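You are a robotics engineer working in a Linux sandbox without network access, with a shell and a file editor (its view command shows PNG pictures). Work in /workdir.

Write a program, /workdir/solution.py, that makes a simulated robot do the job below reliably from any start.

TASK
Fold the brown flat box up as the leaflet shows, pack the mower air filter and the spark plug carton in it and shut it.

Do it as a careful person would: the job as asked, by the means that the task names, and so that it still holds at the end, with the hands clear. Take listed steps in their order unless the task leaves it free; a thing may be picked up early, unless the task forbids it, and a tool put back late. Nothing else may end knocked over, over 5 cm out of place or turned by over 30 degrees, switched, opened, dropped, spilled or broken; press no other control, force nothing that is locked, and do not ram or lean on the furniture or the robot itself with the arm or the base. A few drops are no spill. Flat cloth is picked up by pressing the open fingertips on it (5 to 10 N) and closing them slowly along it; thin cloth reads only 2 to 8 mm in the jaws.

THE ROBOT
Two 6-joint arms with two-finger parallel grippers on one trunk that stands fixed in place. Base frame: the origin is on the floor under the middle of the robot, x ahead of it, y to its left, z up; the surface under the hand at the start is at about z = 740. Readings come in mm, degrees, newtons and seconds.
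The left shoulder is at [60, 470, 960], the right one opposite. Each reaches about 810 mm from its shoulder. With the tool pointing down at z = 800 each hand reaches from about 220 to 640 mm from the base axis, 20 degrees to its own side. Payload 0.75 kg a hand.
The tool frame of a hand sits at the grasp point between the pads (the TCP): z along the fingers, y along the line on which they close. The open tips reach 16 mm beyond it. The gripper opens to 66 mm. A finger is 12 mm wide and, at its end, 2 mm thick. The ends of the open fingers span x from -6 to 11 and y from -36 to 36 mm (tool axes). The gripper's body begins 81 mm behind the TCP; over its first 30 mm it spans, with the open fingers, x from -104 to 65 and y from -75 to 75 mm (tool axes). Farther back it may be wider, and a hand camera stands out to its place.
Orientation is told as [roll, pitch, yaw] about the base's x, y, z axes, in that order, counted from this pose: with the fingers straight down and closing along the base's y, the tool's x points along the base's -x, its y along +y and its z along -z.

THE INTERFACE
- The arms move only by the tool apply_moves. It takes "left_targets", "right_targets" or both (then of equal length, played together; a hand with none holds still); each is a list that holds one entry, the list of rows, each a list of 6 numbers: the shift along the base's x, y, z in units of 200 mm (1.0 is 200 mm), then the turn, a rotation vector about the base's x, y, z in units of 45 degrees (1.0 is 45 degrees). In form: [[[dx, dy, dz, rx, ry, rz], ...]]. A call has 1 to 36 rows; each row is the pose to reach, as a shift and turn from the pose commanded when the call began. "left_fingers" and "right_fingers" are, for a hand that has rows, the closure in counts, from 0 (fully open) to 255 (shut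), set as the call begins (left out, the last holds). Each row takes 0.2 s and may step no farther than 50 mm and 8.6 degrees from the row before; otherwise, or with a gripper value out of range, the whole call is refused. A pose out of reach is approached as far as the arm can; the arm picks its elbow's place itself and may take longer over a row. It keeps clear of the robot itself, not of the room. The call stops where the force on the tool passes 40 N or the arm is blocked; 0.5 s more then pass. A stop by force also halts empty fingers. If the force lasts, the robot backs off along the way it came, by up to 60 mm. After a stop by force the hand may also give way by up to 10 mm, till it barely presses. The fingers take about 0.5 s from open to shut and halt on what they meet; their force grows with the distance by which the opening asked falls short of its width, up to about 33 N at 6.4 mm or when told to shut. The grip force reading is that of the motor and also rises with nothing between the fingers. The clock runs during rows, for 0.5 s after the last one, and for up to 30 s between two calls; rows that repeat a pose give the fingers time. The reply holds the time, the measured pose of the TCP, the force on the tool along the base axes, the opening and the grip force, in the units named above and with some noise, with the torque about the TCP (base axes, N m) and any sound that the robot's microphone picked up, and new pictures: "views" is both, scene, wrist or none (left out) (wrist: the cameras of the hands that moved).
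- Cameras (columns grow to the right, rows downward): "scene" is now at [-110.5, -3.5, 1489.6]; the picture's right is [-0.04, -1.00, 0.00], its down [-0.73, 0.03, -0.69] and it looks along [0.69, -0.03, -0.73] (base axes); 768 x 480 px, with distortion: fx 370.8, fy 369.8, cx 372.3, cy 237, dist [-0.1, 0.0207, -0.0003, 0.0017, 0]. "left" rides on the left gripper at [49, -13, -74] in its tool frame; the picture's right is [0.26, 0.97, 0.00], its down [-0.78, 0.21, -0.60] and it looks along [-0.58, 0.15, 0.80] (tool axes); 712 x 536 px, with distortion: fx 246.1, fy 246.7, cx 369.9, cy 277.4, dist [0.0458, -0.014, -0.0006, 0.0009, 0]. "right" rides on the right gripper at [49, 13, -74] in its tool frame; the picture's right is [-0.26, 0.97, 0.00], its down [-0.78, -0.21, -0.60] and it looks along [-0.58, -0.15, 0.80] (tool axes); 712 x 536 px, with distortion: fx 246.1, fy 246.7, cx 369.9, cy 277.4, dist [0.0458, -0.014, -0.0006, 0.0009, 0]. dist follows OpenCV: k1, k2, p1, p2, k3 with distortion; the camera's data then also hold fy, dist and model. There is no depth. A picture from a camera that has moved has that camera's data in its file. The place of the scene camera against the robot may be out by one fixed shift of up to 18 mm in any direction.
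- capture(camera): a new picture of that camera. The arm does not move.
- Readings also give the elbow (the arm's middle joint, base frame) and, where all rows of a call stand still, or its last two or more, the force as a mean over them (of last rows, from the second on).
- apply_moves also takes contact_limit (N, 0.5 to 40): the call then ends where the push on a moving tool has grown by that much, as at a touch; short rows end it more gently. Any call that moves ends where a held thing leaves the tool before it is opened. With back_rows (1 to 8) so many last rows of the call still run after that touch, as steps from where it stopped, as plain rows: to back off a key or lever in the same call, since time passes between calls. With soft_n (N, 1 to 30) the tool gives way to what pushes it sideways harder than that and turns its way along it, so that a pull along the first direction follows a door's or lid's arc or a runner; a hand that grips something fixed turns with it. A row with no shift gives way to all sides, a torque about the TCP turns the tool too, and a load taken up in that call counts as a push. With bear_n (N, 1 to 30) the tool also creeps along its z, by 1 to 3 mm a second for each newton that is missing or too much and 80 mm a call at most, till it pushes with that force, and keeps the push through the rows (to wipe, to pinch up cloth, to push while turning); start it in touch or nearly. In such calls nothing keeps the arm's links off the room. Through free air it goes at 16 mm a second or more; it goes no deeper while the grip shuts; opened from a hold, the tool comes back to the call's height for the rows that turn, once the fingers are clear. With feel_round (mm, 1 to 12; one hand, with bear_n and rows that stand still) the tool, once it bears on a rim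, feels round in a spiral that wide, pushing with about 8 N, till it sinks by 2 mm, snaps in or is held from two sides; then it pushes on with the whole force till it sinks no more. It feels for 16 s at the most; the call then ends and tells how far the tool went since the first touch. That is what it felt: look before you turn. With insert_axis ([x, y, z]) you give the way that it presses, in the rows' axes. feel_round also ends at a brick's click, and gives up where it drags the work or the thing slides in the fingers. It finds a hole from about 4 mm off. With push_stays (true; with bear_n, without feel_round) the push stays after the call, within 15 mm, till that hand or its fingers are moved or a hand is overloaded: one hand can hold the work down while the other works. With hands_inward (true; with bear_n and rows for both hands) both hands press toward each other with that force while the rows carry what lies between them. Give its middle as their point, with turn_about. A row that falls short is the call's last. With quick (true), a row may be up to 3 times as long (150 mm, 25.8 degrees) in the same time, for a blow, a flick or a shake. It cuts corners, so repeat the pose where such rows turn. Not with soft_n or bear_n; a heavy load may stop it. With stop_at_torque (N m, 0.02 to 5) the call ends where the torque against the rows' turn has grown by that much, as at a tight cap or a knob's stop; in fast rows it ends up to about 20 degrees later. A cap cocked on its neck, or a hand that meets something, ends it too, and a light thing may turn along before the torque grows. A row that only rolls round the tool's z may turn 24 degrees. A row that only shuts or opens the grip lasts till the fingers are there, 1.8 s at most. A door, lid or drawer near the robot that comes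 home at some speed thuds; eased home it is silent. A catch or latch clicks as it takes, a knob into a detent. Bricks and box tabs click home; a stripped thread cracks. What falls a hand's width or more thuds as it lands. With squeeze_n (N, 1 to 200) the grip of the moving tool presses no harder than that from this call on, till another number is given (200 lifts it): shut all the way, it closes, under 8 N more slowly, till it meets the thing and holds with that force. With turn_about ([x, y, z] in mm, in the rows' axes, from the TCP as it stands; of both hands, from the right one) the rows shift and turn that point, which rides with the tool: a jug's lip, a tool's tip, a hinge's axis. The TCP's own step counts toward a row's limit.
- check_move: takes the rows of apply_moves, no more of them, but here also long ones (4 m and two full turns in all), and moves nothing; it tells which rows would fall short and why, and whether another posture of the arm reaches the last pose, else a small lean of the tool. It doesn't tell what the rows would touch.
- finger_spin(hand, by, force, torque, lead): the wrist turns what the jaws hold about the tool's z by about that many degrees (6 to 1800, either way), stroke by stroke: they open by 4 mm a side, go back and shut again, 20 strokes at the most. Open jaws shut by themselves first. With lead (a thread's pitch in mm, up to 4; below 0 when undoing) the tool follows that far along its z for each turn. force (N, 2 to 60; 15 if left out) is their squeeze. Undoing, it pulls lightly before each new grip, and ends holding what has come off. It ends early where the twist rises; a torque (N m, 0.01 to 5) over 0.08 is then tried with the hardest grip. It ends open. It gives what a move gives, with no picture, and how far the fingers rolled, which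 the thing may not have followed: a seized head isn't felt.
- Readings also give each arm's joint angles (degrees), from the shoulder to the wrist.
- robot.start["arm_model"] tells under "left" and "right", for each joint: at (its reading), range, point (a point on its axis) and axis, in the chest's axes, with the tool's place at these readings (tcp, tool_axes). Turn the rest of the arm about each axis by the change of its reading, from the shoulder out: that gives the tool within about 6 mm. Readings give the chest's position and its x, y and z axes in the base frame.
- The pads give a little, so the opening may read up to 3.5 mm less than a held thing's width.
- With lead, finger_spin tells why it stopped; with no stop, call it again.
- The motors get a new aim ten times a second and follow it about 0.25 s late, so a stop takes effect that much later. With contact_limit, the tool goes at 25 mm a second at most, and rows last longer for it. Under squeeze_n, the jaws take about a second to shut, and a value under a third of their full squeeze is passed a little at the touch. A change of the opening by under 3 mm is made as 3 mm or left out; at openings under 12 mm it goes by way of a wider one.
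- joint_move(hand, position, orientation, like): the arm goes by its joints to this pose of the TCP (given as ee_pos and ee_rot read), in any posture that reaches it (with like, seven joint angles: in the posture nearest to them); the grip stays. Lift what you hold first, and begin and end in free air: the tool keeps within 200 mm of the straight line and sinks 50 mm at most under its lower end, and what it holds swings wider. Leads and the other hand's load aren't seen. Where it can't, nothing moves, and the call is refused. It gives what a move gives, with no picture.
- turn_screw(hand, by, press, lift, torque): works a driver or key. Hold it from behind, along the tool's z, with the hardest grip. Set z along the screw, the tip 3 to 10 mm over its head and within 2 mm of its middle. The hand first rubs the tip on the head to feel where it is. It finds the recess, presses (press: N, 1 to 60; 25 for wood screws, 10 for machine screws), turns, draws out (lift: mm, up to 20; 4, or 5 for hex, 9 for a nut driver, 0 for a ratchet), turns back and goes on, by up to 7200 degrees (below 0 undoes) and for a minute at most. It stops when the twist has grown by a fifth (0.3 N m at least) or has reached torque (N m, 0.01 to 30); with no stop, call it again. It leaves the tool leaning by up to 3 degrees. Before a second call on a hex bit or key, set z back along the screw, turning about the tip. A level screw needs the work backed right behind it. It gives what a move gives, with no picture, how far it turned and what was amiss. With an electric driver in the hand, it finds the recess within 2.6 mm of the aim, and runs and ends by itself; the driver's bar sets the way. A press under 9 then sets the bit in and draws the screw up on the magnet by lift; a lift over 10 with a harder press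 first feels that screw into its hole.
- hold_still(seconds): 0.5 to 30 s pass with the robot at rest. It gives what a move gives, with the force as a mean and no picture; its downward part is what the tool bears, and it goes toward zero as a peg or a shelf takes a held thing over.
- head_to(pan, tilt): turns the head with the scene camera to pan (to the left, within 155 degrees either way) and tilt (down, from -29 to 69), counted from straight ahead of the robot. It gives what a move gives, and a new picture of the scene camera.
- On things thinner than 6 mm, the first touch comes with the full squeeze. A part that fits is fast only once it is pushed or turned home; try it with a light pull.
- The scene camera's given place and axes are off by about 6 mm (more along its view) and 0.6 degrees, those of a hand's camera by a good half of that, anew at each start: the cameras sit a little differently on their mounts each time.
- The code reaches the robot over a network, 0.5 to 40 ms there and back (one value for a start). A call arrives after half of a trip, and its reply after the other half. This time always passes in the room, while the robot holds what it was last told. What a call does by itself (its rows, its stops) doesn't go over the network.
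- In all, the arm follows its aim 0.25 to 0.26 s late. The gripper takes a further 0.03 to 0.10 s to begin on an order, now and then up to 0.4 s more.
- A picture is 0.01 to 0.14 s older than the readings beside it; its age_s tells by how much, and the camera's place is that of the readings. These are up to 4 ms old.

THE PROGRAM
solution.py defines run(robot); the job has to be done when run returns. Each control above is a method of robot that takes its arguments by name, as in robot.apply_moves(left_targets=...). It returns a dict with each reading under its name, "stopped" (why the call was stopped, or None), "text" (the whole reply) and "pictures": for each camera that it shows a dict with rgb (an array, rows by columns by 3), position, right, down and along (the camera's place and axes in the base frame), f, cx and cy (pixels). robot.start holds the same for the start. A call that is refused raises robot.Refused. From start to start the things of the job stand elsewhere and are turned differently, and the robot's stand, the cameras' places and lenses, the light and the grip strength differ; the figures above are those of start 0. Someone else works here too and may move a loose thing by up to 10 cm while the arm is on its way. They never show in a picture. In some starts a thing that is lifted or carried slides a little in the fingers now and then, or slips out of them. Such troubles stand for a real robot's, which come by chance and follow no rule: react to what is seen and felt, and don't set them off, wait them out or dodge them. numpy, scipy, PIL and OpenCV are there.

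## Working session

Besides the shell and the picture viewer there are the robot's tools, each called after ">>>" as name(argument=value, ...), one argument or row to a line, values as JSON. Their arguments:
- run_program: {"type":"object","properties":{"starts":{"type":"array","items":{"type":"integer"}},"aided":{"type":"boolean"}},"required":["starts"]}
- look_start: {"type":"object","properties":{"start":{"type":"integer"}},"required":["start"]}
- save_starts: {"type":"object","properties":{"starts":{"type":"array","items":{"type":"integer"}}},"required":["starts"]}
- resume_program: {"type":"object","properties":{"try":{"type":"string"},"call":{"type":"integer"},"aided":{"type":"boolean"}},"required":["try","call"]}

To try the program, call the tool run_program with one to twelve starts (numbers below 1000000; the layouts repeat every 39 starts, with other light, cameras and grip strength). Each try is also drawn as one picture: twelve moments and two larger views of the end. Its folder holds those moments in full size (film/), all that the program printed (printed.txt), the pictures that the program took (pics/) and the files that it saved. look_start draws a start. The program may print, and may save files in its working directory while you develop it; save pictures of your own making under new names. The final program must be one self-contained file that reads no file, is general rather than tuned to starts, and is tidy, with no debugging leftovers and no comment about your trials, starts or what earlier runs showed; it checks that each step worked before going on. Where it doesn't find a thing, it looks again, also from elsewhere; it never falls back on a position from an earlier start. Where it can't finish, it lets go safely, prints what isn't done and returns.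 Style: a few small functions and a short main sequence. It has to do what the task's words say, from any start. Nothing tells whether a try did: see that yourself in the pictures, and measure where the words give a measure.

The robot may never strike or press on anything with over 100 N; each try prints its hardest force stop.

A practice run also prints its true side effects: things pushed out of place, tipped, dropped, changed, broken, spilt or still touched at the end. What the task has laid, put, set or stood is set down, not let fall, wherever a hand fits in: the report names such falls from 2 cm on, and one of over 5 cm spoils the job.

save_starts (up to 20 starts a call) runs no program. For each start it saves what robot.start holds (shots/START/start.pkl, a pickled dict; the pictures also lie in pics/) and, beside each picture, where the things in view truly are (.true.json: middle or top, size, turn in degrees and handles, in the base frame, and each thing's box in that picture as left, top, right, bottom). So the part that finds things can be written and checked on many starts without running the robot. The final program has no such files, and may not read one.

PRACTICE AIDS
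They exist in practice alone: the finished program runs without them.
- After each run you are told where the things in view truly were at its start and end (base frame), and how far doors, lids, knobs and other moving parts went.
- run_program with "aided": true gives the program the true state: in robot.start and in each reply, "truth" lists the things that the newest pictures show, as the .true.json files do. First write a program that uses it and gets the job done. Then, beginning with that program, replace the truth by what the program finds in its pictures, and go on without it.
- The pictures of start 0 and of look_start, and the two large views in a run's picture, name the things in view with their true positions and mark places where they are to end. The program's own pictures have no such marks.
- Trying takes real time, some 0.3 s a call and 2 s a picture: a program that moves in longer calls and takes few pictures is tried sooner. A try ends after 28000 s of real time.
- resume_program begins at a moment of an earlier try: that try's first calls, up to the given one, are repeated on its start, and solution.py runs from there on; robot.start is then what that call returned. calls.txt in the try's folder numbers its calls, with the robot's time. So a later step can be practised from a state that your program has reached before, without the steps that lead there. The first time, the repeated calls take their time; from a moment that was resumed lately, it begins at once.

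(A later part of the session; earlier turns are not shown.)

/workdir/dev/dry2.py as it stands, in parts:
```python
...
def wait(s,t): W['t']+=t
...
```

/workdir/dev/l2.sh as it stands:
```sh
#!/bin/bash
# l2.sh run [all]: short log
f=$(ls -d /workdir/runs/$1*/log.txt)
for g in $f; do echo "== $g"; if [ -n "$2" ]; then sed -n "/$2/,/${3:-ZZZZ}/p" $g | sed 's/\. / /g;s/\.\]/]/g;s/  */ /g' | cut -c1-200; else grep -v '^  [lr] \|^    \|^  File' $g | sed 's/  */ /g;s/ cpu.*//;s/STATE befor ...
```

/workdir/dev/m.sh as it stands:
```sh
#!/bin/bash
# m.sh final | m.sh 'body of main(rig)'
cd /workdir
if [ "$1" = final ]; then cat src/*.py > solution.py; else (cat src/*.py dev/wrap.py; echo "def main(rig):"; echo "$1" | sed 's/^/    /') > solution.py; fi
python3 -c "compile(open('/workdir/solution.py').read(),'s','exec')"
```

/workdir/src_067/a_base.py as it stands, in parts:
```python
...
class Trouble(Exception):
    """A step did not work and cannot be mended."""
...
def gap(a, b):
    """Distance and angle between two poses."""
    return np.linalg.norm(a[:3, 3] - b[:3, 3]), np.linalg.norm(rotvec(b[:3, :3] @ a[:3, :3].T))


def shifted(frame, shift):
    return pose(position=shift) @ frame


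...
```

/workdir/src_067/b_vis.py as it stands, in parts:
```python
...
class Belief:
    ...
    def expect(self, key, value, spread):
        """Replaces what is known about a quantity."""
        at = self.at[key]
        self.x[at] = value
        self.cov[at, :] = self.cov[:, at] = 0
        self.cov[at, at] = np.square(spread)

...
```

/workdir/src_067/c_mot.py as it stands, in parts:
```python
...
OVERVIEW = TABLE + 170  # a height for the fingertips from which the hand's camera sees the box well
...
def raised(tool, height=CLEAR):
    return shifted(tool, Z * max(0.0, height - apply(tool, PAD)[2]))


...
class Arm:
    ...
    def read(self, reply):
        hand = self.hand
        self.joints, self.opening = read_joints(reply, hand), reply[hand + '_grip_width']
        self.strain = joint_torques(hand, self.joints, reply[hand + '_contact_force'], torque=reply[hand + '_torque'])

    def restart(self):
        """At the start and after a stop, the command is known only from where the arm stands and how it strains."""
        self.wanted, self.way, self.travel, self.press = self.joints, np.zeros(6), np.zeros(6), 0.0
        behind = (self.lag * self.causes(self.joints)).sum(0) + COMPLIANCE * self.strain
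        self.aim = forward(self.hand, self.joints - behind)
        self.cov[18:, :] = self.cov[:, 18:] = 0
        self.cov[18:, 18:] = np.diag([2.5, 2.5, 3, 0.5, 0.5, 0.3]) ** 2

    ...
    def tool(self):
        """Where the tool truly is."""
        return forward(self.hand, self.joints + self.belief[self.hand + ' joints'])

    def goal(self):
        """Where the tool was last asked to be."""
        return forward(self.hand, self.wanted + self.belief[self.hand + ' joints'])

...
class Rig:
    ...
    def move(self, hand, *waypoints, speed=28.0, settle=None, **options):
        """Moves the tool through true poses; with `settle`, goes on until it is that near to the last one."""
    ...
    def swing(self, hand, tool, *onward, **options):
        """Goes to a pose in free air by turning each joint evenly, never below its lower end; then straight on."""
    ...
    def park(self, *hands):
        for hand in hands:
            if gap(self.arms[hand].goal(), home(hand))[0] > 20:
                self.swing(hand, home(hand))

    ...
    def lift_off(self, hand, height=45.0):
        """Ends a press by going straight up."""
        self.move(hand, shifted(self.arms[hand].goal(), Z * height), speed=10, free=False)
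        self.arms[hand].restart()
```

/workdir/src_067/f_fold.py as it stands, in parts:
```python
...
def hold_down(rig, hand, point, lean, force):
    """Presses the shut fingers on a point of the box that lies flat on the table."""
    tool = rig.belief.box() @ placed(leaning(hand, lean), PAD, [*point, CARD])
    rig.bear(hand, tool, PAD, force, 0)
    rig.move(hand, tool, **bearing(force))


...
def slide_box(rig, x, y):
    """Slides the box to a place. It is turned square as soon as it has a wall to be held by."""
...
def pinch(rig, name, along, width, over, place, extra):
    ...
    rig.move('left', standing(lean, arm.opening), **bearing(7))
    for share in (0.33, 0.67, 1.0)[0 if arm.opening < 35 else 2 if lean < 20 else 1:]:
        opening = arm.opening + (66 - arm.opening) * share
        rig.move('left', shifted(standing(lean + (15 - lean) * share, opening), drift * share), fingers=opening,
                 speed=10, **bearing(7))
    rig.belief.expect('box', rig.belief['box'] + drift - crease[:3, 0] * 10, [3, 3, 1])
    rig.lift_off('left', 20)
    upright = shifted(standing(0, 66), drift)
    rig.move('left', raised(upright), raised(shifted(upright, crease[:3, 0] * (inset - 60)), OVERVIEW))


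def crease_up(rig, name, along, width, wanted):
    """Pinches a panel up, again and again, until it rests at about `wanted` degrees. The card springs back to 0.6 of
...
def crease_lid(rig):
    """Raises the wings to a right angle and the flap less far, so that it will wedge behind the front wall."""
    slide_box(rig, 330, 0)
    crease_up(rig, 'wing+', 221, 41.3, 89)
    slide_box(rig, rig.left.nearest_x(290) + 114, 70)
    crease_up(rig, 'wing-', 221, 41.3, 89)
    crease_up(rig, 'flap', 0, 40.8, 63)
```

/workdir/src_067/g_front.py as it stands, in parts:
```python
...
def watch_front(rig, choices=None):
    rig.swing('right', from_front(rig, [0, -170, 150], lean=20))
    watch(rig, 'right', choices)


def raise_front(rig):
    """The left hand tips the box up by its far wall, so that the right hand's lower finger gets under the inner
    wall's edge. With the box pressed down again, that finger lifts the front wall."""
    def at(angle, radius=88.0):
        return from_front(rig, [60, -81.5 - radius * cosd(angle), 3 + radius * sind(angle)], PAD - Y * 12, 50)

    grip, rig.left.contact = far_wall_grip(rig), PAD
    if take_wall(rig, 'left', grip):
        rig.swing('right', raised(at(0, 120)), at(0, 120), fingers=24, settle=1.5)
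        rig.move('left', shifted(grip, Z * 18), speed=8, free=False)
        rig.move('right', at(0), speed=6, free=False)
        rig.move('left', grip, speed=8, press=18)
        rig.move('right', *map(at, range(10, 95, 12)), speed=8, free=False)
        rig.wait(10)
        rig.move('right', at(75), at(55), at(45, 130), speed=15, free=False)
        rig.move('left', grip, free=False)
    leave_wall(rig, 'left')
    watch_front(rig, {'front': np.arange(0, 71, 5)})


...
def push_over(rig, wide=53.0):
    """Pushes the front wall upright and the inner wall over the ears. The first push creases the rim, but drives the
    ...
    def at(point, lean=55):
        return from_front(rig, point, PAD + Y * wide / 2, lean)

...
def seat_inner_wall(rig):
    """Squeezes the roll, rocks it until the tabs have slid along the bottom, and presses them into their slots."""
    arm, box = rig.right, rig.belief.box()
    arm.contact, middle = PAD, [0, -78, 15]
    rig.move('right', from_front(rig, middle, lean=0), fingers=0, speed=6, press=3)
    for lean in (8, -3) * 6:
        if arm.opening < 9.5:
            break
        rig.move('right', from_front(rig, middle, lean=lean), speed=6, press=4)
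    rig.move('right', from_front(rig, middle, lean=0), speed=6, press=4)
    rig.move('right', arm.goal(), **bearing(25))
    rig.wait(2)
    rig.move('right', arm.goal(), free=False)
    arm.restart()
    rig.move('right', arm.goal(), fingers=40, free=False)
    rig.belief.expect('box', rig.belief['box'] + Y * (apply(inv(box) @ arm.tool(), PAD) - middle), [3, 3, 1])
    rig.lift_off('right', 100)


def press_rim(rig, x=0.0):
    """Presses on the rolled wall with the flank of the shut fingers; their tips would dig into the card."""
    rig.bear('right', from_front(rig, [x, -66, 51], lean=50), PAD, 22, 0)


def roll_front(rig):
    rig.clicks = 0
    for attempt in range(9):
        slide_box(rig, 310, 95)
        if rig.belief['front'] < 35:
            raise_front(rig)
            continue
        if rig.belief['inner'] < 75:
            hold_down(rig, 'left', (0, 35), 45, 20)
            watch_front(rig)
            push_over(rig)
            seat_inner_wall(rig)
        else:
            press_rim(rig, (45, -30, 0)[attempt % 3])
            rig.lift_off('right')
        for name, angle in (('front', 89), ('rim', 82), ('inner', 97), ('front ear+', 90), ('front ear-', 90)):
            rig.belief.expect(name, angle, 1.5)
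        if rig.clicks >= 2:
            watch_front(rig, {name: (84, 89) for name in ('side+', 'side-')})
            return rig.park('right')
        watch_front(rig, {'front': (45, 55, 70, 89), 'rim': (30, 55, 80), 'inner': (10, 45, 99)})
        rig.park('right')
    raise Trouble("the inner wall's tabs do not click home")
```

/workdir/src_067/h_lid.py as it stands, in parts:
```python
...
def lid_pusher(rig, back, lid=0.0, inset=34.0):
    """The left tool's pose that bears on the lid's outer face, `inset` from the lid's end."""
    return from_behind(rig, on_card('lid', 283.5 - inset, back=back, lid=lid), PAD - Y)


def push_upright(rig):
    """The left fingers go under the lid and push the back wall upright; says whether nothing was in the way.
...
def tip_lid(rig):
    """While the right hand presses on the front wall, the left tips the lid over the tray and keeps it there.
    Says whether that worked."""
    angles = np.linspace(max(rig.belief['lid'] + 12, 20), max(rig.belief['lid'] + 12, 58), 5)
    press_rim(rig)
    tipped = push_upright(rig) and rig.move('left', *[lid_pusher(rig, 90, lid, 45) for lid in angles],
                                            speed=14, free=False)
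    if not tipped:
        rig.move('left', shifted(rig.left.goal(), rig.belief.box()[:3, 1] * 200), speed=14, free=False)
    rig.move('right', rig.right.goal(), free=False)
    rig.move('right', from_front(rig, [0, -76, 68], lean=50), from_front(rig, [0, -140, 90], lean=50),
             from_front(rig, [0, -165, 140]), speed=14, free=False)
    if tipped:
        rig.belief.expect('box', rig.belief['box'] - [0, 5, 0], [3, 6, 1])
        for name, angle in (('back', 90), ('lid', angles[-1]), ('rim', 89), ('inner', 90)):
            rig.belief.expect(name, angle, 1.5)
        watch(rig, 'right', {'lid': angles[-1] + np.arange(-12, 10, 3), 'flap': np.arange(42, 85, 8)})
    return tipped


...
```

```bash
cd /workdir && dev/l2.sh 067_start80 'before pinch wing+ 221 41.3 148.33333333333334 6' 'before slide_box' | cut -c1-170;  dev/l2.sh 067_start80 'before raise_lid' 'before tuck_flap' | grep 'wing\|STATE\|LOOK' | cut -c1-190 | head -50
```

```text
== /workdir/runs/067_start80/log.txt
STATE before pinch wing+ 221 41.3 148.33333333333334 6 call 546 clock 1073.5 real 1496
 l [ 52 222 35] [118 222 34] e [-0 1 2] P 0 F [ 1 -1 2] w 66.0 t 1078 
 l [ 53 222 9] [119 221 8] e [ 1 1 -0] P 0 F [-1 1 -0] w 66.0 t 1080 
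 l [ 54 221 4] [120 221 3] e [ 2 -0 1] P 0 F [-2 1 2] w 66.0 t 1081 
 l [ 54 221 2] [119 221 2] e [ 1 0 -0] P 24 F [ 2 -2 17] w 65.7 t 1083 
 l [ 54 221 2] [106 221 1] e [-1 0 -1] P 24 F [ 3 -6 14] w 51.9 t 1084 wing+=59.5
 l [ 55 221 2] [ 96 221 11] e [ 0 0 -1] P 24 F [-3 -2 28] w 42.6 t 1086 wing+=85.8
 l [ 55 221 3] [ 87 222 18] e [ 1 1 -2] P 24 F [-6 -2 27] w 36.0 t 1088 wing+=105.0
 l [ 56 221 3] [ 82 221 22] e [ 3 0 -1] P 24 F [-7 2 31] w 32.1 t 1089 wing+=116.5
 l [ 58 222 3] [ 76 222 16] e [ 4 1 -2] P 24 F [-3 2 30] w 21.9 t 1091 wing+=133.7
 l [ 58 222 3] [ 73 222 14] e [ 5 1 -1] P 24 F [-1 1 28] w 18.6 t 1092 wing+=142.6
 l [ 56 223 4] [ 71 223 14] e [ 4 2 -1] P 7 F [ 2 -2 10] w 18.6 t 1106 B[314, -1, 742]4
 l [ 58 223 3] [ 88 223 20] e [ 1 0 -1] P 7 F [-7 2 10] w 34.5 t 1107 B[316, -2, 742]4 wing+=105.6
 l [ 62 225 3] [114 225 23] e [-1 2 -1] P 7 F [-2 -1 7] w 55.2 t 1109 B[320, 1, 742]5 wing+=86.2
 l [ 65 226 3] [129 226 20] e [-3 1 -1] P 7 F [-7 4 10] w 66.0 t 1110 B[323, 2, 742]4
 l [ 63 223 23] [126 223 40] e [ 0 2 -0] P 0 F [ 1 -1 -5] w 66.0 t 1112 B[323, 3, 742]4
 l [ 41 217 174] [107 217 174] e [ 4 -4 4] P 0 F [ 1 -0 -3] w 66.0 t 1114 
LOOK [72, 73] ok 310/4 244/3 [323.3 3.6 4 ] wing+=85 | TRUE B[323, 3, 742]4 cpu 1.6
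STATE before slide_box 384.5815504630332 70 call 566 clock 1114.2 real 1556
STATE before raise_lid call 700 clock 1351.4 real 1891
STATE before slide_box 371.2302169594924 38 call 700 clock 1351.4 real 1891
LOOK [90, 91] ok 442/5 217/0 [372.4 39.4 -0.6] | TRUE B[371, 39, 742]0 cpu 0.2
STATE before lift_lid call 710 clock 1368.5 real 1911
LOOK [92, 93] ok 364/1 295/7 [372.8 40.4 -0.7] back=40 | TRUE B[371, 40, 741]0 cpu 1.5
STATE before pack call 733 clock 1432.9 real 1999
LOOK [95] ok 440/1 [371.5 40.5 -0.9] | TRUE B[371, 40, 741]0 cpu 0.1
STATE before carry air filter call 735 clock 1432.9 real 2001
LOOK [100] ok 439/2 [371.5 40.5 -0.9] | TRUE B[371, 40, 741]0 cpu 0.1
STATE before carry spark plug carton call 753 clock 1465.9 real 2036
STATE before shut_lid call 770 clock 1498.0 real 2070
LOOK [106, 107] ok 454/1 200/0 [371.4 40.6 -0.8] back=42 lid=-1 | TRUE B[371, 40, 741]0 cpu 3.2
STATE before tip_lid call 773 clock 1502.0 real 2077
 l [ 8 -7 129] e [ 8 1 20] P 0 F [-8 16 18] w 0.0 t 1528 B[377, 21, 741]-3 F[396, 36, 753]87 C[337, 41, 754]-92 front=90.5 rim=92.8 inner=86.3 lid=41.0 side+=90.9 back ear+=96.2 wing+=83.4 s
 r [ 1 -67 46] e [ 1 -1 -4] P 0 F [-2 -3 0] w 0.0 t 1530 B[377, 19, 741]-3 F[396, 33, 753]87 C[337, 39, 754]-92 front=89.4 side+=90.2 back ear+=97.6 wing+=80.8
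 r [ 2 -164 141] e [2 1 1] P 0 F [-0 -0 -4] w 0.0 t 1533 F[396, 32, 753]86 side+=89.3 back ear+=98.2 wing+=78.2 back ear-=98.5
LOOK [108, 109] ok 412/1 213/9 [379.2 18.5 -3.5] rim=89 inner=90 back=91 lid=41 flap=69 | TRUE B[377, 19, 741]-3 !!flap=60 !!wing+=78 !!back ear+=98 !!back ear-=98 cpu 2.8
STATE before tuck_flap call 788 clock 1533.1 real 2125
```

```bash
cd /workdir && dev/l2.sh 067_start80 'before tip_lid' 'before tuck_flap' | head -22 | cut -c1-260; grep -o 'back ear[+-]=[0-9.]*\|side[+-]=[0-9.]*\|^STATE before tip_lid' runs/067_start80/log.txt | tail -n +1 | awk '/tip_lid/{exit} {split($0,a,"="); v[a[1]]=a[2]} END{for(k in v) printf "%s=%s ",k,v[k]; print ""}'; ls runs/067_start80 runs/067_start80/film | head -60 | tr '\n' ' '
```

```text
== /workdir/runs/067_start80/log.txt
STATE before tip_lid call 773 clock 1502.0 real 2077
 r [ -2 -68 80] e [-2 -2 -0] P 0 F [-3 -2 3] w 0.0 t 1508 
 r [ 0 -65 58] e [0 1 1] P 0 F [-3 -3 3] w 0.0 t 1510 
 r [ 1 -64 52] e [1 2 1] P 0 F [-3 -4 3] w 0.0 t 1511 
 r [ 2 -65 50] e [ 1 1 -1] P 22 F [ 5 7 14] w 0.0 t 1513 B[371, 40, 742]0 C[331, 48, 754]-90 rim=82.1 inner=97.0
 l [ 0 285 76] [ 0 290 71] e [ 0 -1 0] P 0 F [ 2 -0 -4] w 6.0 t 1519 B[371, 39, 742]0 F[389, 46, 753]90 rim=85.6 inner=93.6
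 l [ -2 233 72] e [-2 -1 -2] P 0 F [-4 1 3] w 0.0 t 1521 
 l [ 1 59 166] e [ 1 3 -1] P 0 F [-6 5 0] w 0.0 t 1526 B[370, 39, 742]0 F[389, 45, 753]90 C[330, 47, 754]-90 rim=87.6 inner=91.6 back=90.5 lid=10.1
 l [ 8 -7 129] e [ 8 1 20] P 0 F [-8 16 18] w 0.0 t 1528 B[377, 21, 741]-3 F[396, 36, 753]87 C[337, 41, 754]-92 front=90.5 rim=92.8 inner=86.3 lid=41.0 side+=90.9 back ear+=96.2 wing+=83.4 side-=89.6
 r [ 1 -67 46] e [ 1 -1 -4] P 0 F [-2 -3 0] w 0.0 t 1530 B[377, 19, 741]-3 F[396, 33, 753]87 C[337, 39, 754]-92 front=89.4 side+=90.2 back ear+=97.6 wing+=80.8
 r [ 2 -164 141] e [2 1 1] P 0 F [-0 -0 -4] w 0.0 t 1533 F[396, 32, 753]86 side+=89.3 back ear+=98.2 wing+=78.2 back ear-=98.5
LOOK [108, 109] ok 412/1 213/9 [379.2 18.5 -3.5] rim=89 inner=90 back=91 lid=41 flap=69 | TRUE B[377, 19, 741]-3 !!flap=60 !!wing+=78 !!back ear+=98 !!back ear-=98 cpu 2.8
STATE before tuck_flap call 788 clock 1533.1 real 2125
STATE before tip_lid call 815 clock 1594.3 real 2213
 r [ -1 -65 81] e [-1 1 -0] P 0 F [-1 -1 2] w 0.0 t 1601 
 r [ 0 -66 57] e [ 0 -0 1] P 0 F [-3 -4 3] w 0.0 t 1602 
 r [ 0 -66 51] e [ 0 0 -0] P 0 F [-3 -2 3] w 0.0 t 1604 
 r [ 0 -66 49] e [ 0 -0 -2] P 22 F [ 4 7 14] w 0.0 t 1605 B[377, 4, 742]-3
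 l [ 1 251 121] [ 1 255 116] e [ 1 -0 -1] P 0 F [1 1 2] w 6.0 t 1609 
 l [ -1 199 119] e [-1 1 -0] P 0 F [-5 1 2] w 0.0 t 1611 
 l [ -0 19 152] e [-0 1 1] P 0 F [-5 4 2] w 0.0 t 1615 B[376, 4, 742]-3 F[396, 16, 754]86 C[337, 24, 755]-92 back=89.2 lid=32.3
side-=89 back ear+=90 side+=91.6 back ear-=90 
runs/067_start80: calls.txt film film.png log.pkl log.txt pics printed.txt solution.py state_0.pkl state_113.pkl state_129.pkl state_148.pkl state_169.pkl state_187.pkl state_210.pkl state_219.pkl state_233.pkl state_248.pkl state_265.pkl state_287.pkl state_29.pkl state_305.pkl state_31.pkl state_325.pkl state_345.pkl state_359.pkl state_374.pkl state_391.pkl state_401.pkl state_41.pkl state_413.pkl state_423.pkl state_443.pkl state_451.pkl state_470.pkl state_484.pkl state_494.pkl state_507.pkl state_524.pkl state_546.pkl state_566.pkl state_575.pkl state_588.pkl state_60.pkl state_607.pkl state_628.pkl state_648.pkl state_663.pkl state_681.pkl state_700.pkl state_710.pkl state_733.pkl state_735.pkl state_753.pkl state_76.pkl state_770.pkl state_773.pkl state_788.pkl state_815.pkl 
```

```bash
cd /workdir && cat > tmp/s1.py <<'E'
import glob,re
for f in sorted(glob.glob('/workdir/runs/06[4-7]_*/log.txt')):
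    cur={};on=False;out=''
    for l in open(f):
        t=l.split('| TRUE')[-1] if l.startswith('LOOK') else l
        t=re.sub(r'!![a-z +-]+=-?\d+','',t)
        for k,v in re.findall(r'((?:back ear|side|wing)[+-]|back|lid|flap)=(-?[\d.]+)',t): cur[k]=float(v)
        if l.startswith('STATE before tip_lid') and not on:
            on=True;out=' '.join(f'{k}={cur[k]:.0f}' for k in ('side+','side-','back ear+','back ear-','wing+','wing-','back'))
        if on and l.startswith('  l') : last=l;st=dict(cur)
        if on and l.startswith('LOOK'):
            print(f.split('/')[3],out,'->',re.search(r'e \[.*F \[.*?\]',last)[0].replace('  ',' '),' '.join(f'{k}={st[k]:.0f}' for k in ('back','lid','wing+','wing-','back ear+','back ear-')));break
E
python3 tmp/s1.py
```

```text
064_start46 side+=91 side-=89 back ear+=90 back ear-=90 wing+=88 wing-=87 back=40 -> e [-0. 1. 1.] P 0 F [-4. 6. 3.] back=90 lid=56 wing+=88 wing-=87 back ear+=90 back ear-=90
064_start50 side+=92 side-=90 back ear+=90 back ear-=90 wing+=94 wing-=86 back=41 -> e [ 0. -1. 1.] P 0 F [-4. 6. 3.] back=90 lid=57 wing+=94 wing-=88 back ear+=90 back ear-=90
064_start68 side+=90 side-=89 back ear+=90 back ear-=90 wing+=88 wing-=86 back=41 -> e [ 1. 2. -2.] P 0 F [-5. 6. 3.] back=90 lid=56 wing+=88 wing-=86 back ear+=90 back ear-=90
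064_start75 side+=92 side-=90 back ear+=90 back ear-=90 wing+=91 wing-=87 back=41 -> e [-1. 2. -2.] P 0 F [-4. 5. 3.] back=90 lid=58 wing+=91 wing-=87 back ear+=90 back ear-=90
065_start45 side+=91 side-=89 back ear+=90 back ear-=90 wing+=94 wing-=84 back=41 -> e [-2. 2. 1.] P 0 F [-5. 5. 2.] back=90 lid=55 wing+=94 wing-=87 back ear+=90 back ear-=90
065_start54 side+=91 side-=88 back ear+=90 back ear-=90 wing+=100 wing-=92 back=41 -> e [-1. 0. 2.] P 0 F [-4. 6. 2.] back=90 lid=56 wing+=100 wing-=92 back ear+=90 back ear-=90
065_start70 side+=91 side-=88 back ear+=90 back ear-=90 wing+=91 wing-=86 back=41 -> e [-0. 2. -1.] P 0 F [-4. 5. 2.] back=90 lid=57 wing+=91 wing-=87 back ear+=90 back ear-=90
065_start73 side+=90 side-=90 back ear+=90 back ear-=90 wing+=96 wing-=92 back=41 -> e [0. 1. 1.] P 0 F [-5. 6. 2.] back=90 lid=56 wing+=96 wing-=92 back ear+=90 back ear-=90
066_start70 side+=91 side-=89 back ear+=90 back ear-=90 wing+=91 wing-=86 back=41 -> e [-1. 1. -1.] P 0 F [-3. 5. 2.] back=90 lid=57 wing+=91 wing-=87 back ear+=90 back ear-=90
066_start71 side+=91 side-=88 back ear+=90 back ear-=90 wing+=92 wing-=89 back=41 -> e [-1. 2. -1.] P 0 F [-4. 7. 3.] back=90 lid=57 wing+=92 wing-=89 back ear+=90 back ear-=90
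067_start78 side+=90 side-=89 back ear+=90 back ear-=90 wing+=90 wing-=93 back=41 -> e [-2. 2. -1.] P 0 F [-4. 6. 3.] back=90 lid=57 wing+=90 wing-=93 back ear+=90 back ear-=90
067_start79 side+=90 side-=89 back ear+=90 back ear-=90 wing+=91 wing-=86 back=41 -> e [-1. 4. 1.] P 0 F [-4. 6. 3.] back=90 lid=55 wing+=91 wing-=87 back ear+=90 back ear-=90
067_start80 side+=92 side-=89 back ear+=90 back ear-=90 wing+=86 wing-=90 back=41 -> e [ 8. 1. 20.] P 0 F [-8. 16. 18.] back=90 lid=41 wing+=83 wing-=90 back ear+=96 back ear-=90
067_start86 side+=90 side-=89 back ear+=90 back ear-=90 wing+=88 wing-=94 back=41 -> e [ 1. -0. -1.] P 0 F [-4. 6. 3.] back=90 lid=58 wing+=88 wing-=94 back ear+=90 back ear-=90
067_start87 side+=91 side-=90 back ear+=90 back ear-=90 wing+=87 wing-=87 back=41 -> e [0. 1. 1.] P 0 F [-5. 6. 2.] back=90 lid=56 wing+=88 wing-=87 back ear+=90 back ear-=90
067_start88 side+=91 side-=89 back ear+=89 back ear-=90 wing+=91 wing-=92 back=41 -> e [-0. 1. -0.] P 0 F [-6. 6. 3.] back=90 lid=57 wing+=91 wing-=92 back ear+=90 back ear-=90
067_start90 side+=89 side-=90 back ear+=90 back ear-=90 wing+=86 wing-=94 back=41 -> e [-1. 1. 1.] P 0 F [-4. 6. 2.] back=90 lid=57 wing+=87 wing-=94 back ear+=90 back ear-=90
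067_start91 side+=90 side-=89 back ear+=90 back ear-=90 wing+=86 wing-=89 back=37 -> e [-0. 1. 1.] P 0 F [-5. 6. 2.] back=90 lid=56 wing+=88 wing-=89 back ear+=90 back ear-=90
```

```bash
cd /workdir && dev/l2.sh 067_start87 'before raise_front' 'before push_over' | cut -c1-190 | head -48; dev/l2.sh 067_start88 'before raise_front' 'LOOK' | cut -c1-190 | head -14
```

```text
== /workdir/runs/067_start87/log.txt
STATE before raise_front call 351 clock 702.0 real 998
 l [85 20 62] [111 20 59] e [-0 -3 1] P 0 F [ 0 -0 2] w 26.8 t 705 
 l [82 16 32] [108 16 29] e [ 0 1 -0] P 0 F [-2 2 2] w 26.8 t 706 
 l [95 14 31] [97 14 31] e [ 1 -1 0] P 0 F [-1 1 2] w 2.1 g 22 t 707 B[311, 97, 742]0
 r [ 62 -202 4] [ 62 -187 22] e [ 2 -1 1] P 0 F [ -8 -10 11] w 23.6 t 715 B[311, 97, 741]0 front=0.0
 l [93 13 49] [95 13 49] e [-1 -2 -0] P 0 F [ 0 -1 -5] w 1.7 g 33 t 717 B[310, 97, 752]0t5 side+=78.7
STOP stopped in row 6 (right hand): the force on the tool passed its limit at 42 N (the readings are from after the stop); the commanded pose is now the me
 r [ 68 -189 4] [ 68 -174 22] e [0 0 0] P 0 F [-0 3 2] w 23.2 t 718 
 l [92 18 31] [94 18 31] e [-1 3 -0] P 18 F [ 1 -1 19] w 1.7 g 33 t 720 B[308, 102, 741]0 front=1.0 side+=82.2
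 r [ 60 -74 91] [ 59 -59 110] e [-0 1 0] P 0 F [-4 -6 2] w 23.9 t 725 B[309, 104, 741]-1 front=0.0 rim=8.0 inner=2.8 side+=81.4
 r [ 59 -170 97] [ 59 -155 115] e [-1 3 2] P 0 F [ 5 4 -4] w 23.9 t 738 
 l [94 19 31] [96 19 31] e [ 0 4 -0] P 0 F [-2 4 12] w 1.9 g 33 t 740 B[310, 103, 741]0
 l [81 20 25] [105 20 22] e [-1 5 -7] P 0 F [-5 4 2] w 23.9 t 741 B[310, 102, 742]0
 l [ 88 28 107] [111 28 104] e [-0 2 -4] P 0 F [-1 0 -4] w 23.9 t 743 
 r [ -0 -177 148] [ -1 -155 157] e [-0 4 3] P 0 F [ 2 3 -4] w 23.9 t 746 
LOOK [44, 45] ok 300/2 204/3 [310.1 102.7 -0.5] front=5 | TRUE B[310, 102, 742]0 !!rim=8 cpu 1.3
STATE before slide_box 310 95 call 371 clock 745.6 real 1065
STATE before raise_front call 371 clock 745.6 real 1065
 l [86 22 61] [112 22 58] e [ 1 -0 -0] P 0 F [ 1 -1 2] w 27.0 t 749 
 l [82 15 31] [109 16 28] e [ 1 0 -1] P 0 F [ 0 0 -1] w 27.0 t 752 
 l [95 15 30] [97 15 30] e [ 1 0 -1] P 0 F [ 2 -1 -1] w 2.3 g 22 t 753 side+=82.4
 r [ 60 -202 4] [ 60 -187 22] e [ 0 -1 1] P 0 F [ -8 -10 11] w 23.6 t 759 side+=83.4
 l [93 16 48] [95 16 48] e [-1 1 -1] P 0 F [-1 2 -5] w 1.7 g 33 t 760 B[309, 103, 752]0t5 front=-3.0 rim=7.3 back=-0.9 side+=78.7
STOP stopped in row 5 (right hand): the force on the tool passed its limit at 48 N (the readings are from after the stop); the commanded pose is now the me
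 r [ 66 -194 4] [ 67 -179 22] e [0 0 0] P 0 F [-1 -0 3] w 23.8 t 762 B[314, 110, 753]0t4 front=-2.4 rim=8.8 inner=4.3 back=-1.7 lid=-0.7 side+=80.1
 l [96 22 30] [97 22 30] e [ 2 7 -1] P 18 F [ 0 3 19] w 1.7 g 33 t 763 B[311, 108, 741]0 front=1.0 back=0.0 lid=-0.0 side+=82.7
 r [ 61 -79 88] [ 61 -63 106] e [ 1 -3 -3] P 0 F [-5 -8 3] w 24.1 t 768 front=75.3 rim=20.4 inner=11.0 front ear+=86.8 side-=84.0 front ear-=87.2
 r [ 61 -173 95] [ 61 -158 113] e [ 1 -0 -0] P 0 F [ 5 4 -4] w 23.9 t 782 front=43.2 rim=11.0 inner=5.6 front ear+=85.2
 l [96 20 30] [98 20 30] e [ 2 5 -1] P 0 F [-3 5 7] w 1.7 g 33 t 783 B[311, 106, 741]0
 l [82 18 28] [106 18 25] e [-1 3 -5] P 0 F [-3 2 2] w 23.8 t 784 B[311, 106, 742]0
 l [ 88 29 108] [112 30 105] e [ 0 3 -3] P 0 F [-1 0 -4] w 23.8 t 786 
 r [ 0 -181 145] [ 0 -158 153] e [ 0 0 -1] P 0 F [ 0 -0 -4] w 23.9 t 789 
LOOK [46, 47] ok 308/7 171/7 [310.9 106.7 -0.3] front=52 | TRUE B[311, 106, 742]0 !!rim=11 !!front=43 cpu 1.1
STATE before slide_box 310 95 call 391 clock 789.1 real 1133
 l [85 23 61] [112 23 58] e [ 1 1 -0] P 0 F [-1 -1 3] w 26.8 t 792 
 l [82 16 33] [108 16 30] e [-0 1 0] P 0 F [ 2 -2 2] w 26.8 t 797 
 l [93 15 30] [95 15 29] e [-1 0 -1] P 0 F [-0 1 4] w 1.7 g 33 t 798 B[309, 106, 742]0
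 l [92 4 31] [93 4 30] e [-1 1 -0] P 0 F [-6 6 1] w 1.7 g 33 t 800 B[308, 95, 742]0
 l [83 14 33] [106 14 30] e [-0 -1 1] P 0 F [-7 5 1] w 23.8 t 801 
 l [ 89 26 112] [112 26 109] e [ 1 -1 0] P 0 F [-2 0 -4] w 23.8 t 803 
 l [ 89 25 173] [112 25 170] e [ 1 -1 2] P 0 F [ 0 -1 -3] w 23.8 t 805 
LOOK [48, 49] ok 277/7 144/5 [308.9 95 0.2] | TRUE B[308, 95, 742]0 !!rim=11 !!front=43 cpu 0.2
 l [ 0 40 30] e [ 0 4 -3] P 0 F [-3 2 3] w 0.0 t 808 
 l [-1 36 8] e [-1 1 -1] P 0 F [-3 2 4] w 0.0 t 810 
 l [ 1 33 7] e [ 1 -1 4] P 0 F [-3 3 9] w 0.0 t 811 B[308, 93, 741]0
 l [ 2 34 7] e [ 2 -1 4] P 20 F [ 1 -2 18] w 0.0 t 813 
 l [ 3 33 7] e [ 3 -2 4] P 20 F [ 1 -0 21] w 0.0 t 814 
== /workdir/runs/067_start88/log.txt
STATE before raise_front call 381 clock 775.9 real 1063
 l [85 21 66] [112 21 63] e [ 2 -2 5] P 0 F [ 1 -1 3] w 26.9 t 779 
 l [81 16 33] [108 16 31] e [0 1 1] P 0 F [-3 3 2] w 26.9 t 780 
 l [93 14 31] [96 14 31] e [ 0 -1 -0] P 0 F [-3 4 2] w 2.2 g 14 t 781 B[308, 91, 742]-1
 r [ 59 -201 4] [ 59 -185 22] e [-1 1 1] P 0 F [ 1 1 -5] w 24.0 t 789 B[308, 91, 741]-1
 l [91 15 44] [93 15 44] e [-2 0 -5] P 0 F [ 1 -2 -4] w 1.9 g 33 t 790 B[306, 93, 749]-1t4 side+=80.2
 r [ 66 -176 2] [ 66 -161 20] e [ 6 -6 -1] P 0 F [-4 -8 6] w 24.0 t 792 
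 l [91 18 30] [93 18 30] e [-2 2 -1] P 18 F [ 2 1 23] w 1.9 g 33 t 794 B[305, 95, 742]0 front=3.2 rim=1.6 inner=1.3 side+=82.9
 r [ 63 -79 86] [ 63 -63 104] e [ 3 -3 -5] P 0 F [-3 -6 4] w 24.0 t 798 B[305, 95, 741]-1 front=85.5 rim=6.8 inner=5.8 front ear+=88.8 side-=82.1 front ear-=88.7
 r [ 62 -174 95] [ 61 -158 113] e [ 1 -0 -0] P 0 F [ 5 4 -4] w 24.0 t 812 front=49.1 rim=1.4 inner=1.4 front ear+=85.6 front ear-=87.7
 l [91 17 31] [93 17 30] e [-2 2 -0] P 0 F [-4 5 9] w 1.9 g 33 t 813 
 l [80 17 32] [104 17 29] e [-2 2 -0] P 0 F [-0 1 0] w 23.7 t 815 B[305, 95, 742]-1 side+=83.6
 l [ 85 27 106] [108 27 104] e [-2 0 -5] P 0 F [-0 0 -4] w 23.7 t 817 
```

```bash
cd /workdir && python3 - <<'E'
import re
def sub(f,a,b):
    s=open(f).read(); assert s.count(a)==1,(f,a,s.count(a)); open(f,'w').write(s.replace(a,b))
g='src/g_front.py'
sub(g,"""        rig.swing('right', raised(at(0, 120)), at(0, 120), fingers=24, settle=1.5)
        rig.move('left', shifted(grip, Z * 18), speed=8, free=False)
        rig.move('right', at(0), speed=6, free=False)
""","""        rig.swing('right', raised(at(2, 125)), at(2, 125), fingers=24, settle=1.5)
        rig.move('left', shifted(grip, Z * 28), speed=8, free=False)
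        rig.move('right', at(3), speed=6, free=False)
""")
sub(g,'''    """Squeezes the roll, rocks it until the tabs have slid along the bottom, and presses them into their slots."""''',
'''    """Squeezes the roll, rocks it until the tabs have slid along the bottom, and presses it down.
    Says whether the inner wall came to lie against the ears."""''')
sub(g,"""    rig.wait(2)
    rig.move('right', arm.goal(), free=False)
    arm.restart()
""","""    rig.wait(2)
    rolled = arm.opening < 11
    rig.move('right', arm.goal(), free=False)
    arm.restart()
""")
sub(g,"""    rig.lift_off('right', 100)

""","""    rig.lift_off('right', 100)
    return rolled

""")
s=open(g).read()
s=s[:s.index('def roll_front')]+'''def roll_front(rig):
    """Raises the front wall and rolls it over the ears, until both tabs have clicked into their slots."""
    rig.clicks = 0
    for _ in range(8):
        slide_box(rig, 310, 95)
        if rig.belief['front'] < 35:
            raise_front(rig)
            continue
        hold_down(rig, 'left', (0, 35), 45, 20)
        watch_front(rig)
        push_over(rig)
        rolled = seat_inner_wall(rig)
        for name, angle in (('front', 89), ('rim', 82), ('inner', 97), ('front ear+', 90), ('front ear-', 90)):
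            rig.belief.expect(name, angle, 1.5)
        for x in (0, 45, -30) if rolled else ():
            watch_front(rig, {name: (84, 89) for name in ('side+', 'side-')})
            if rig.clicks >= 2:
                return rig.park('right')
            press_rim(rig, x)
            rig.lift_off('right')
        watch_front(rig, {'front': (45, 55, 70, 89), 'rim': (30, 55, 80), 'inner': (10, 45, 99)})
        rig.park('right')
    raise Trouble("the inner wall's tabs do not click home")
'''
open(g,'w').write(s)
f='src/f_fold.py'
sub(f,"crease[:3, 0] * (inset - 60)), OVERVIEW))","crease[:3, 0] * (inset - 95)), OVERVIEW))")
sub(f,"crease_up(rig, 'wing+', 221, 41.3, 89)","crease_up(rig, 'wing+', 221, 41.3, 94)")
sub(f,"crease_up(rig, 'wing-', 221, 41.3, 89)","crease_up(rig, 'wing-', 221, 41.3, 94)")
sub(f,'''"""Raises the wings to a right angle and the flap less far, so that it will wedge behind the front wall."""''',
'''"""Raises the wings past a right angle, so that they will clear the sides, and the flap less far, so that it will
    wedge behind the front wall."""''')
h='src/h_lid.py'
sub(h,"""    tipped = push_upright(rig) and rig.move('left', *[lid_pusher(rig, 90, lid, 45) for lid in angles],
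                                            speed=14, free=False)
""","""    tipped = (push_upright(rig)
              and rig.move('left', *[lid_pusher(rig, 90, lid, 45) for lid in angles], speed=14, free=False)
              and gap(rig.left.tool(), rig.left.goal())[0] < 12)
""")
E
cat dev/dry2.py | head -60
```

```text
# kinematic dry run of src/*.py on all layouts (no pictures)
import sys,os,pickle,json,glob,traceback
exec(''.join(open(f).read() for f in sorted(glob.glob('/workdir/src/*.py'))))
np.set_printoptions(precision=0,suppress=True,linewidth=200)
W={};OUT=[]
class Fake:
    class Refused(Exception): pass
    def __init__(s,n): s.start=pickle.load(open(f'/workdir/shots/{n}/start.pkl','rb'))
def blk(*r): return np.stack(np.meshgrid(*[np.linspace(a,b,int(abs(b-a)/7)+2) for a,b in r]),-1).reshape(-1,3)
BODY=np.vstack([blk((-28,28),(-75,75),(-81,-111)),blk((30,65),(-26,26),(-70,-100)),blk((-104,-40),(-23,23),(-95,-160)),blk((-30,30),(-30,30),(-111,-200))])
def hand_points(w): return np.vstack([BODY,[(x,s*(w/2+t*min(1+.42*d,22)),16-d) for d in range(0,98,6) for s in(1,-1) for t in(0,1) for x in(-1.2-.18*d,4,8.85+.2*d+(15 if d>65 else 0))]])
def where(): return '>'.join(f.name for f in traceback.extract_stack()[1:-2] if f.name not in('move','swing','<module>','play'))
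def play(self,hand,course,fingers=None,free=True,press=0,**o):
    a=self.arms[hand];a.wanted=a.joints=course[-1];W['t']+=0.2*len(course)+0.7
    P=np.array([apply(forward(hand,q+self.belief[hand+' joints']),np.vstack([HAND_CORNERS,PAD])) for q in course])
    m=min(apply(forward(hand,q),HAND_CORNERS)[:,0].min() for q in course)
    if m<186: OUT.append(f'trunk {m:.0f} {where()}')
    if P[:,:-1,2].min()<TABLE+12: OUT.append(f'low {P[:,:-1,2].min()-TABLE:.0f} {where()}')
    o2=self.arms['left' if hand=='right' else 'right'];Q=apply(o2.goal(),hand_points(o2.opening))
    if np.linalg.norm(a.goal()[:3,3]-o2.goal()[:3,3])<400:
        from scipy.spatial import cKDTree
        d=cKDTree(Q).query(np.vstack([apply(forward(hand,q+self.belief[hand+' joints']),hand_points(a.opening if fingers is None else fingers)) for q in course[::2]+course[-1:]]))[0].min()
        if d<float(os.environ.get('H',12)): OUT.append(f'hands {d:.0f} {where()}')
    if 'carry' not in where() and 'survey' not in where():
        H=np.vstack([apply(forward(hand,q+self.belief[hand+' joints']),hand_points(a.opening if fingers is None else fingers)) for q in course])
        H=H[H[:,2]<TABLE+50]
        for it in ITEMS:
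            if len(H) and 'shut_lid' not in where():
                d=np.linalg.norm(np.maximum(np.abs(apply(inv(W[it.name]),H)-[0,0,it.size[2]/2])-np.array(it.size)/2,0),axis=1).min()
                if d<15: OUT.append(f'item {it.name[0]} {d:.0f} {where()}')
    if fingers is not None: a.opening=fingers or W.get('w',2)
    if press==22 or (press==25 and hand=="right"): self.clicks=2
    return True
Rig.play=play;Rig.view=lambda s,c:type('V',(),dict(name=c))();Belief.camera=lambda *a:None
def wait(s,t): W['t']+=t
Rig.wait=wait
def watch(rig,hand=None,choices=None):
    B=apply(rig.belief.box(),folded(EDGE_OWNER,EDGE_POINT,rig.belief.folds()))
    for it in ITEMS:
        d=np.linalg.norm(np.maximum(np.abs(apply(inv(W[it.name]),B)-[0,0,it.size[2]/2])-np.array(it.size)/2,0),axis=1).min()
        if d<25 and 'pack' not in where() and 'shut' not in where(): OUT.append(f'box-item {it.name[0]} {d:.0f} {where()}')
    for c in choices or {}:
        v=rig.belief[c]
        if c[:4] in('side','wing') or (c=='flap' and len(choices)==1): rig.belief.expect(c,min(v*2.2+10,90 if c!='flap' else 62),1)
        if c=='front': rig.belief.expect(c,38,1)
        if c=='inner': rig.belief.expect(c,98,1)
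        if c=='back' and v<30: rig.belief.expect(c,41,1)
    if choices and len(choices)==1 and list(choices)[0][:4] in ('side','wing','flap'): rig.belief.expect('box',W['before'],1)
_p=pinch
def pinch(rig,name,along,width,wanted,place,e):
    W['before']=np.r_[(place[:3,3]-(place@crease_frame(name))[:3,0]*14)[:2],rig.belief['box'][2]];_p(rig,name,along,width,wanted,place,e)
def fit_item(v,c,item): return W[item.name]
_c,_d=carry,drag_into_reach
def drag_into_reach(rig,item,place):
    _d(rig,item,place);W['dragged']=1;d=np.array([400,-230,TABLE])-place[:3,3];W[item.name]=shifted(place,d*130/max(130,np.linalg.norm(d)));OUT.append('drag')
def carry(rig,item,place,target):
    W['w']=item.size[1]-1;W['dragged']=0;_c(rig,item,place,target);W['w']=2
    if not W['dragged']: W[item.name]=target;OUT.append(item.name[0]+str(target[:2,3]))
for n in map(int,sys.argv[1:] or range(39)):
    T={t['name']:t for t in json.load(open(f'/workdir/shots/{n}/pics/000_scene.true.json'))['things']}
```

```bash
cd /workdir && (python3 dev/dry2.py $(seq 0 19) > tmp/d1.txt 2>&1 & python3 dev/dry2.py $(seq 20 38) > tmp/d2.txt 2>&1; wait); cat tmp/d1.txt tmp/d2.txt | grep -v '^ *[0-9]* *t=\?[0-9]* *$' | cut -c1-150 | head -50; dev/m.sh 'steps(rig,survey)'
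```

```text
3 1233 drag
6 1253 drag
12 1230 drag
16 1229 drag
18 1231 drag
19 1259 drag
```

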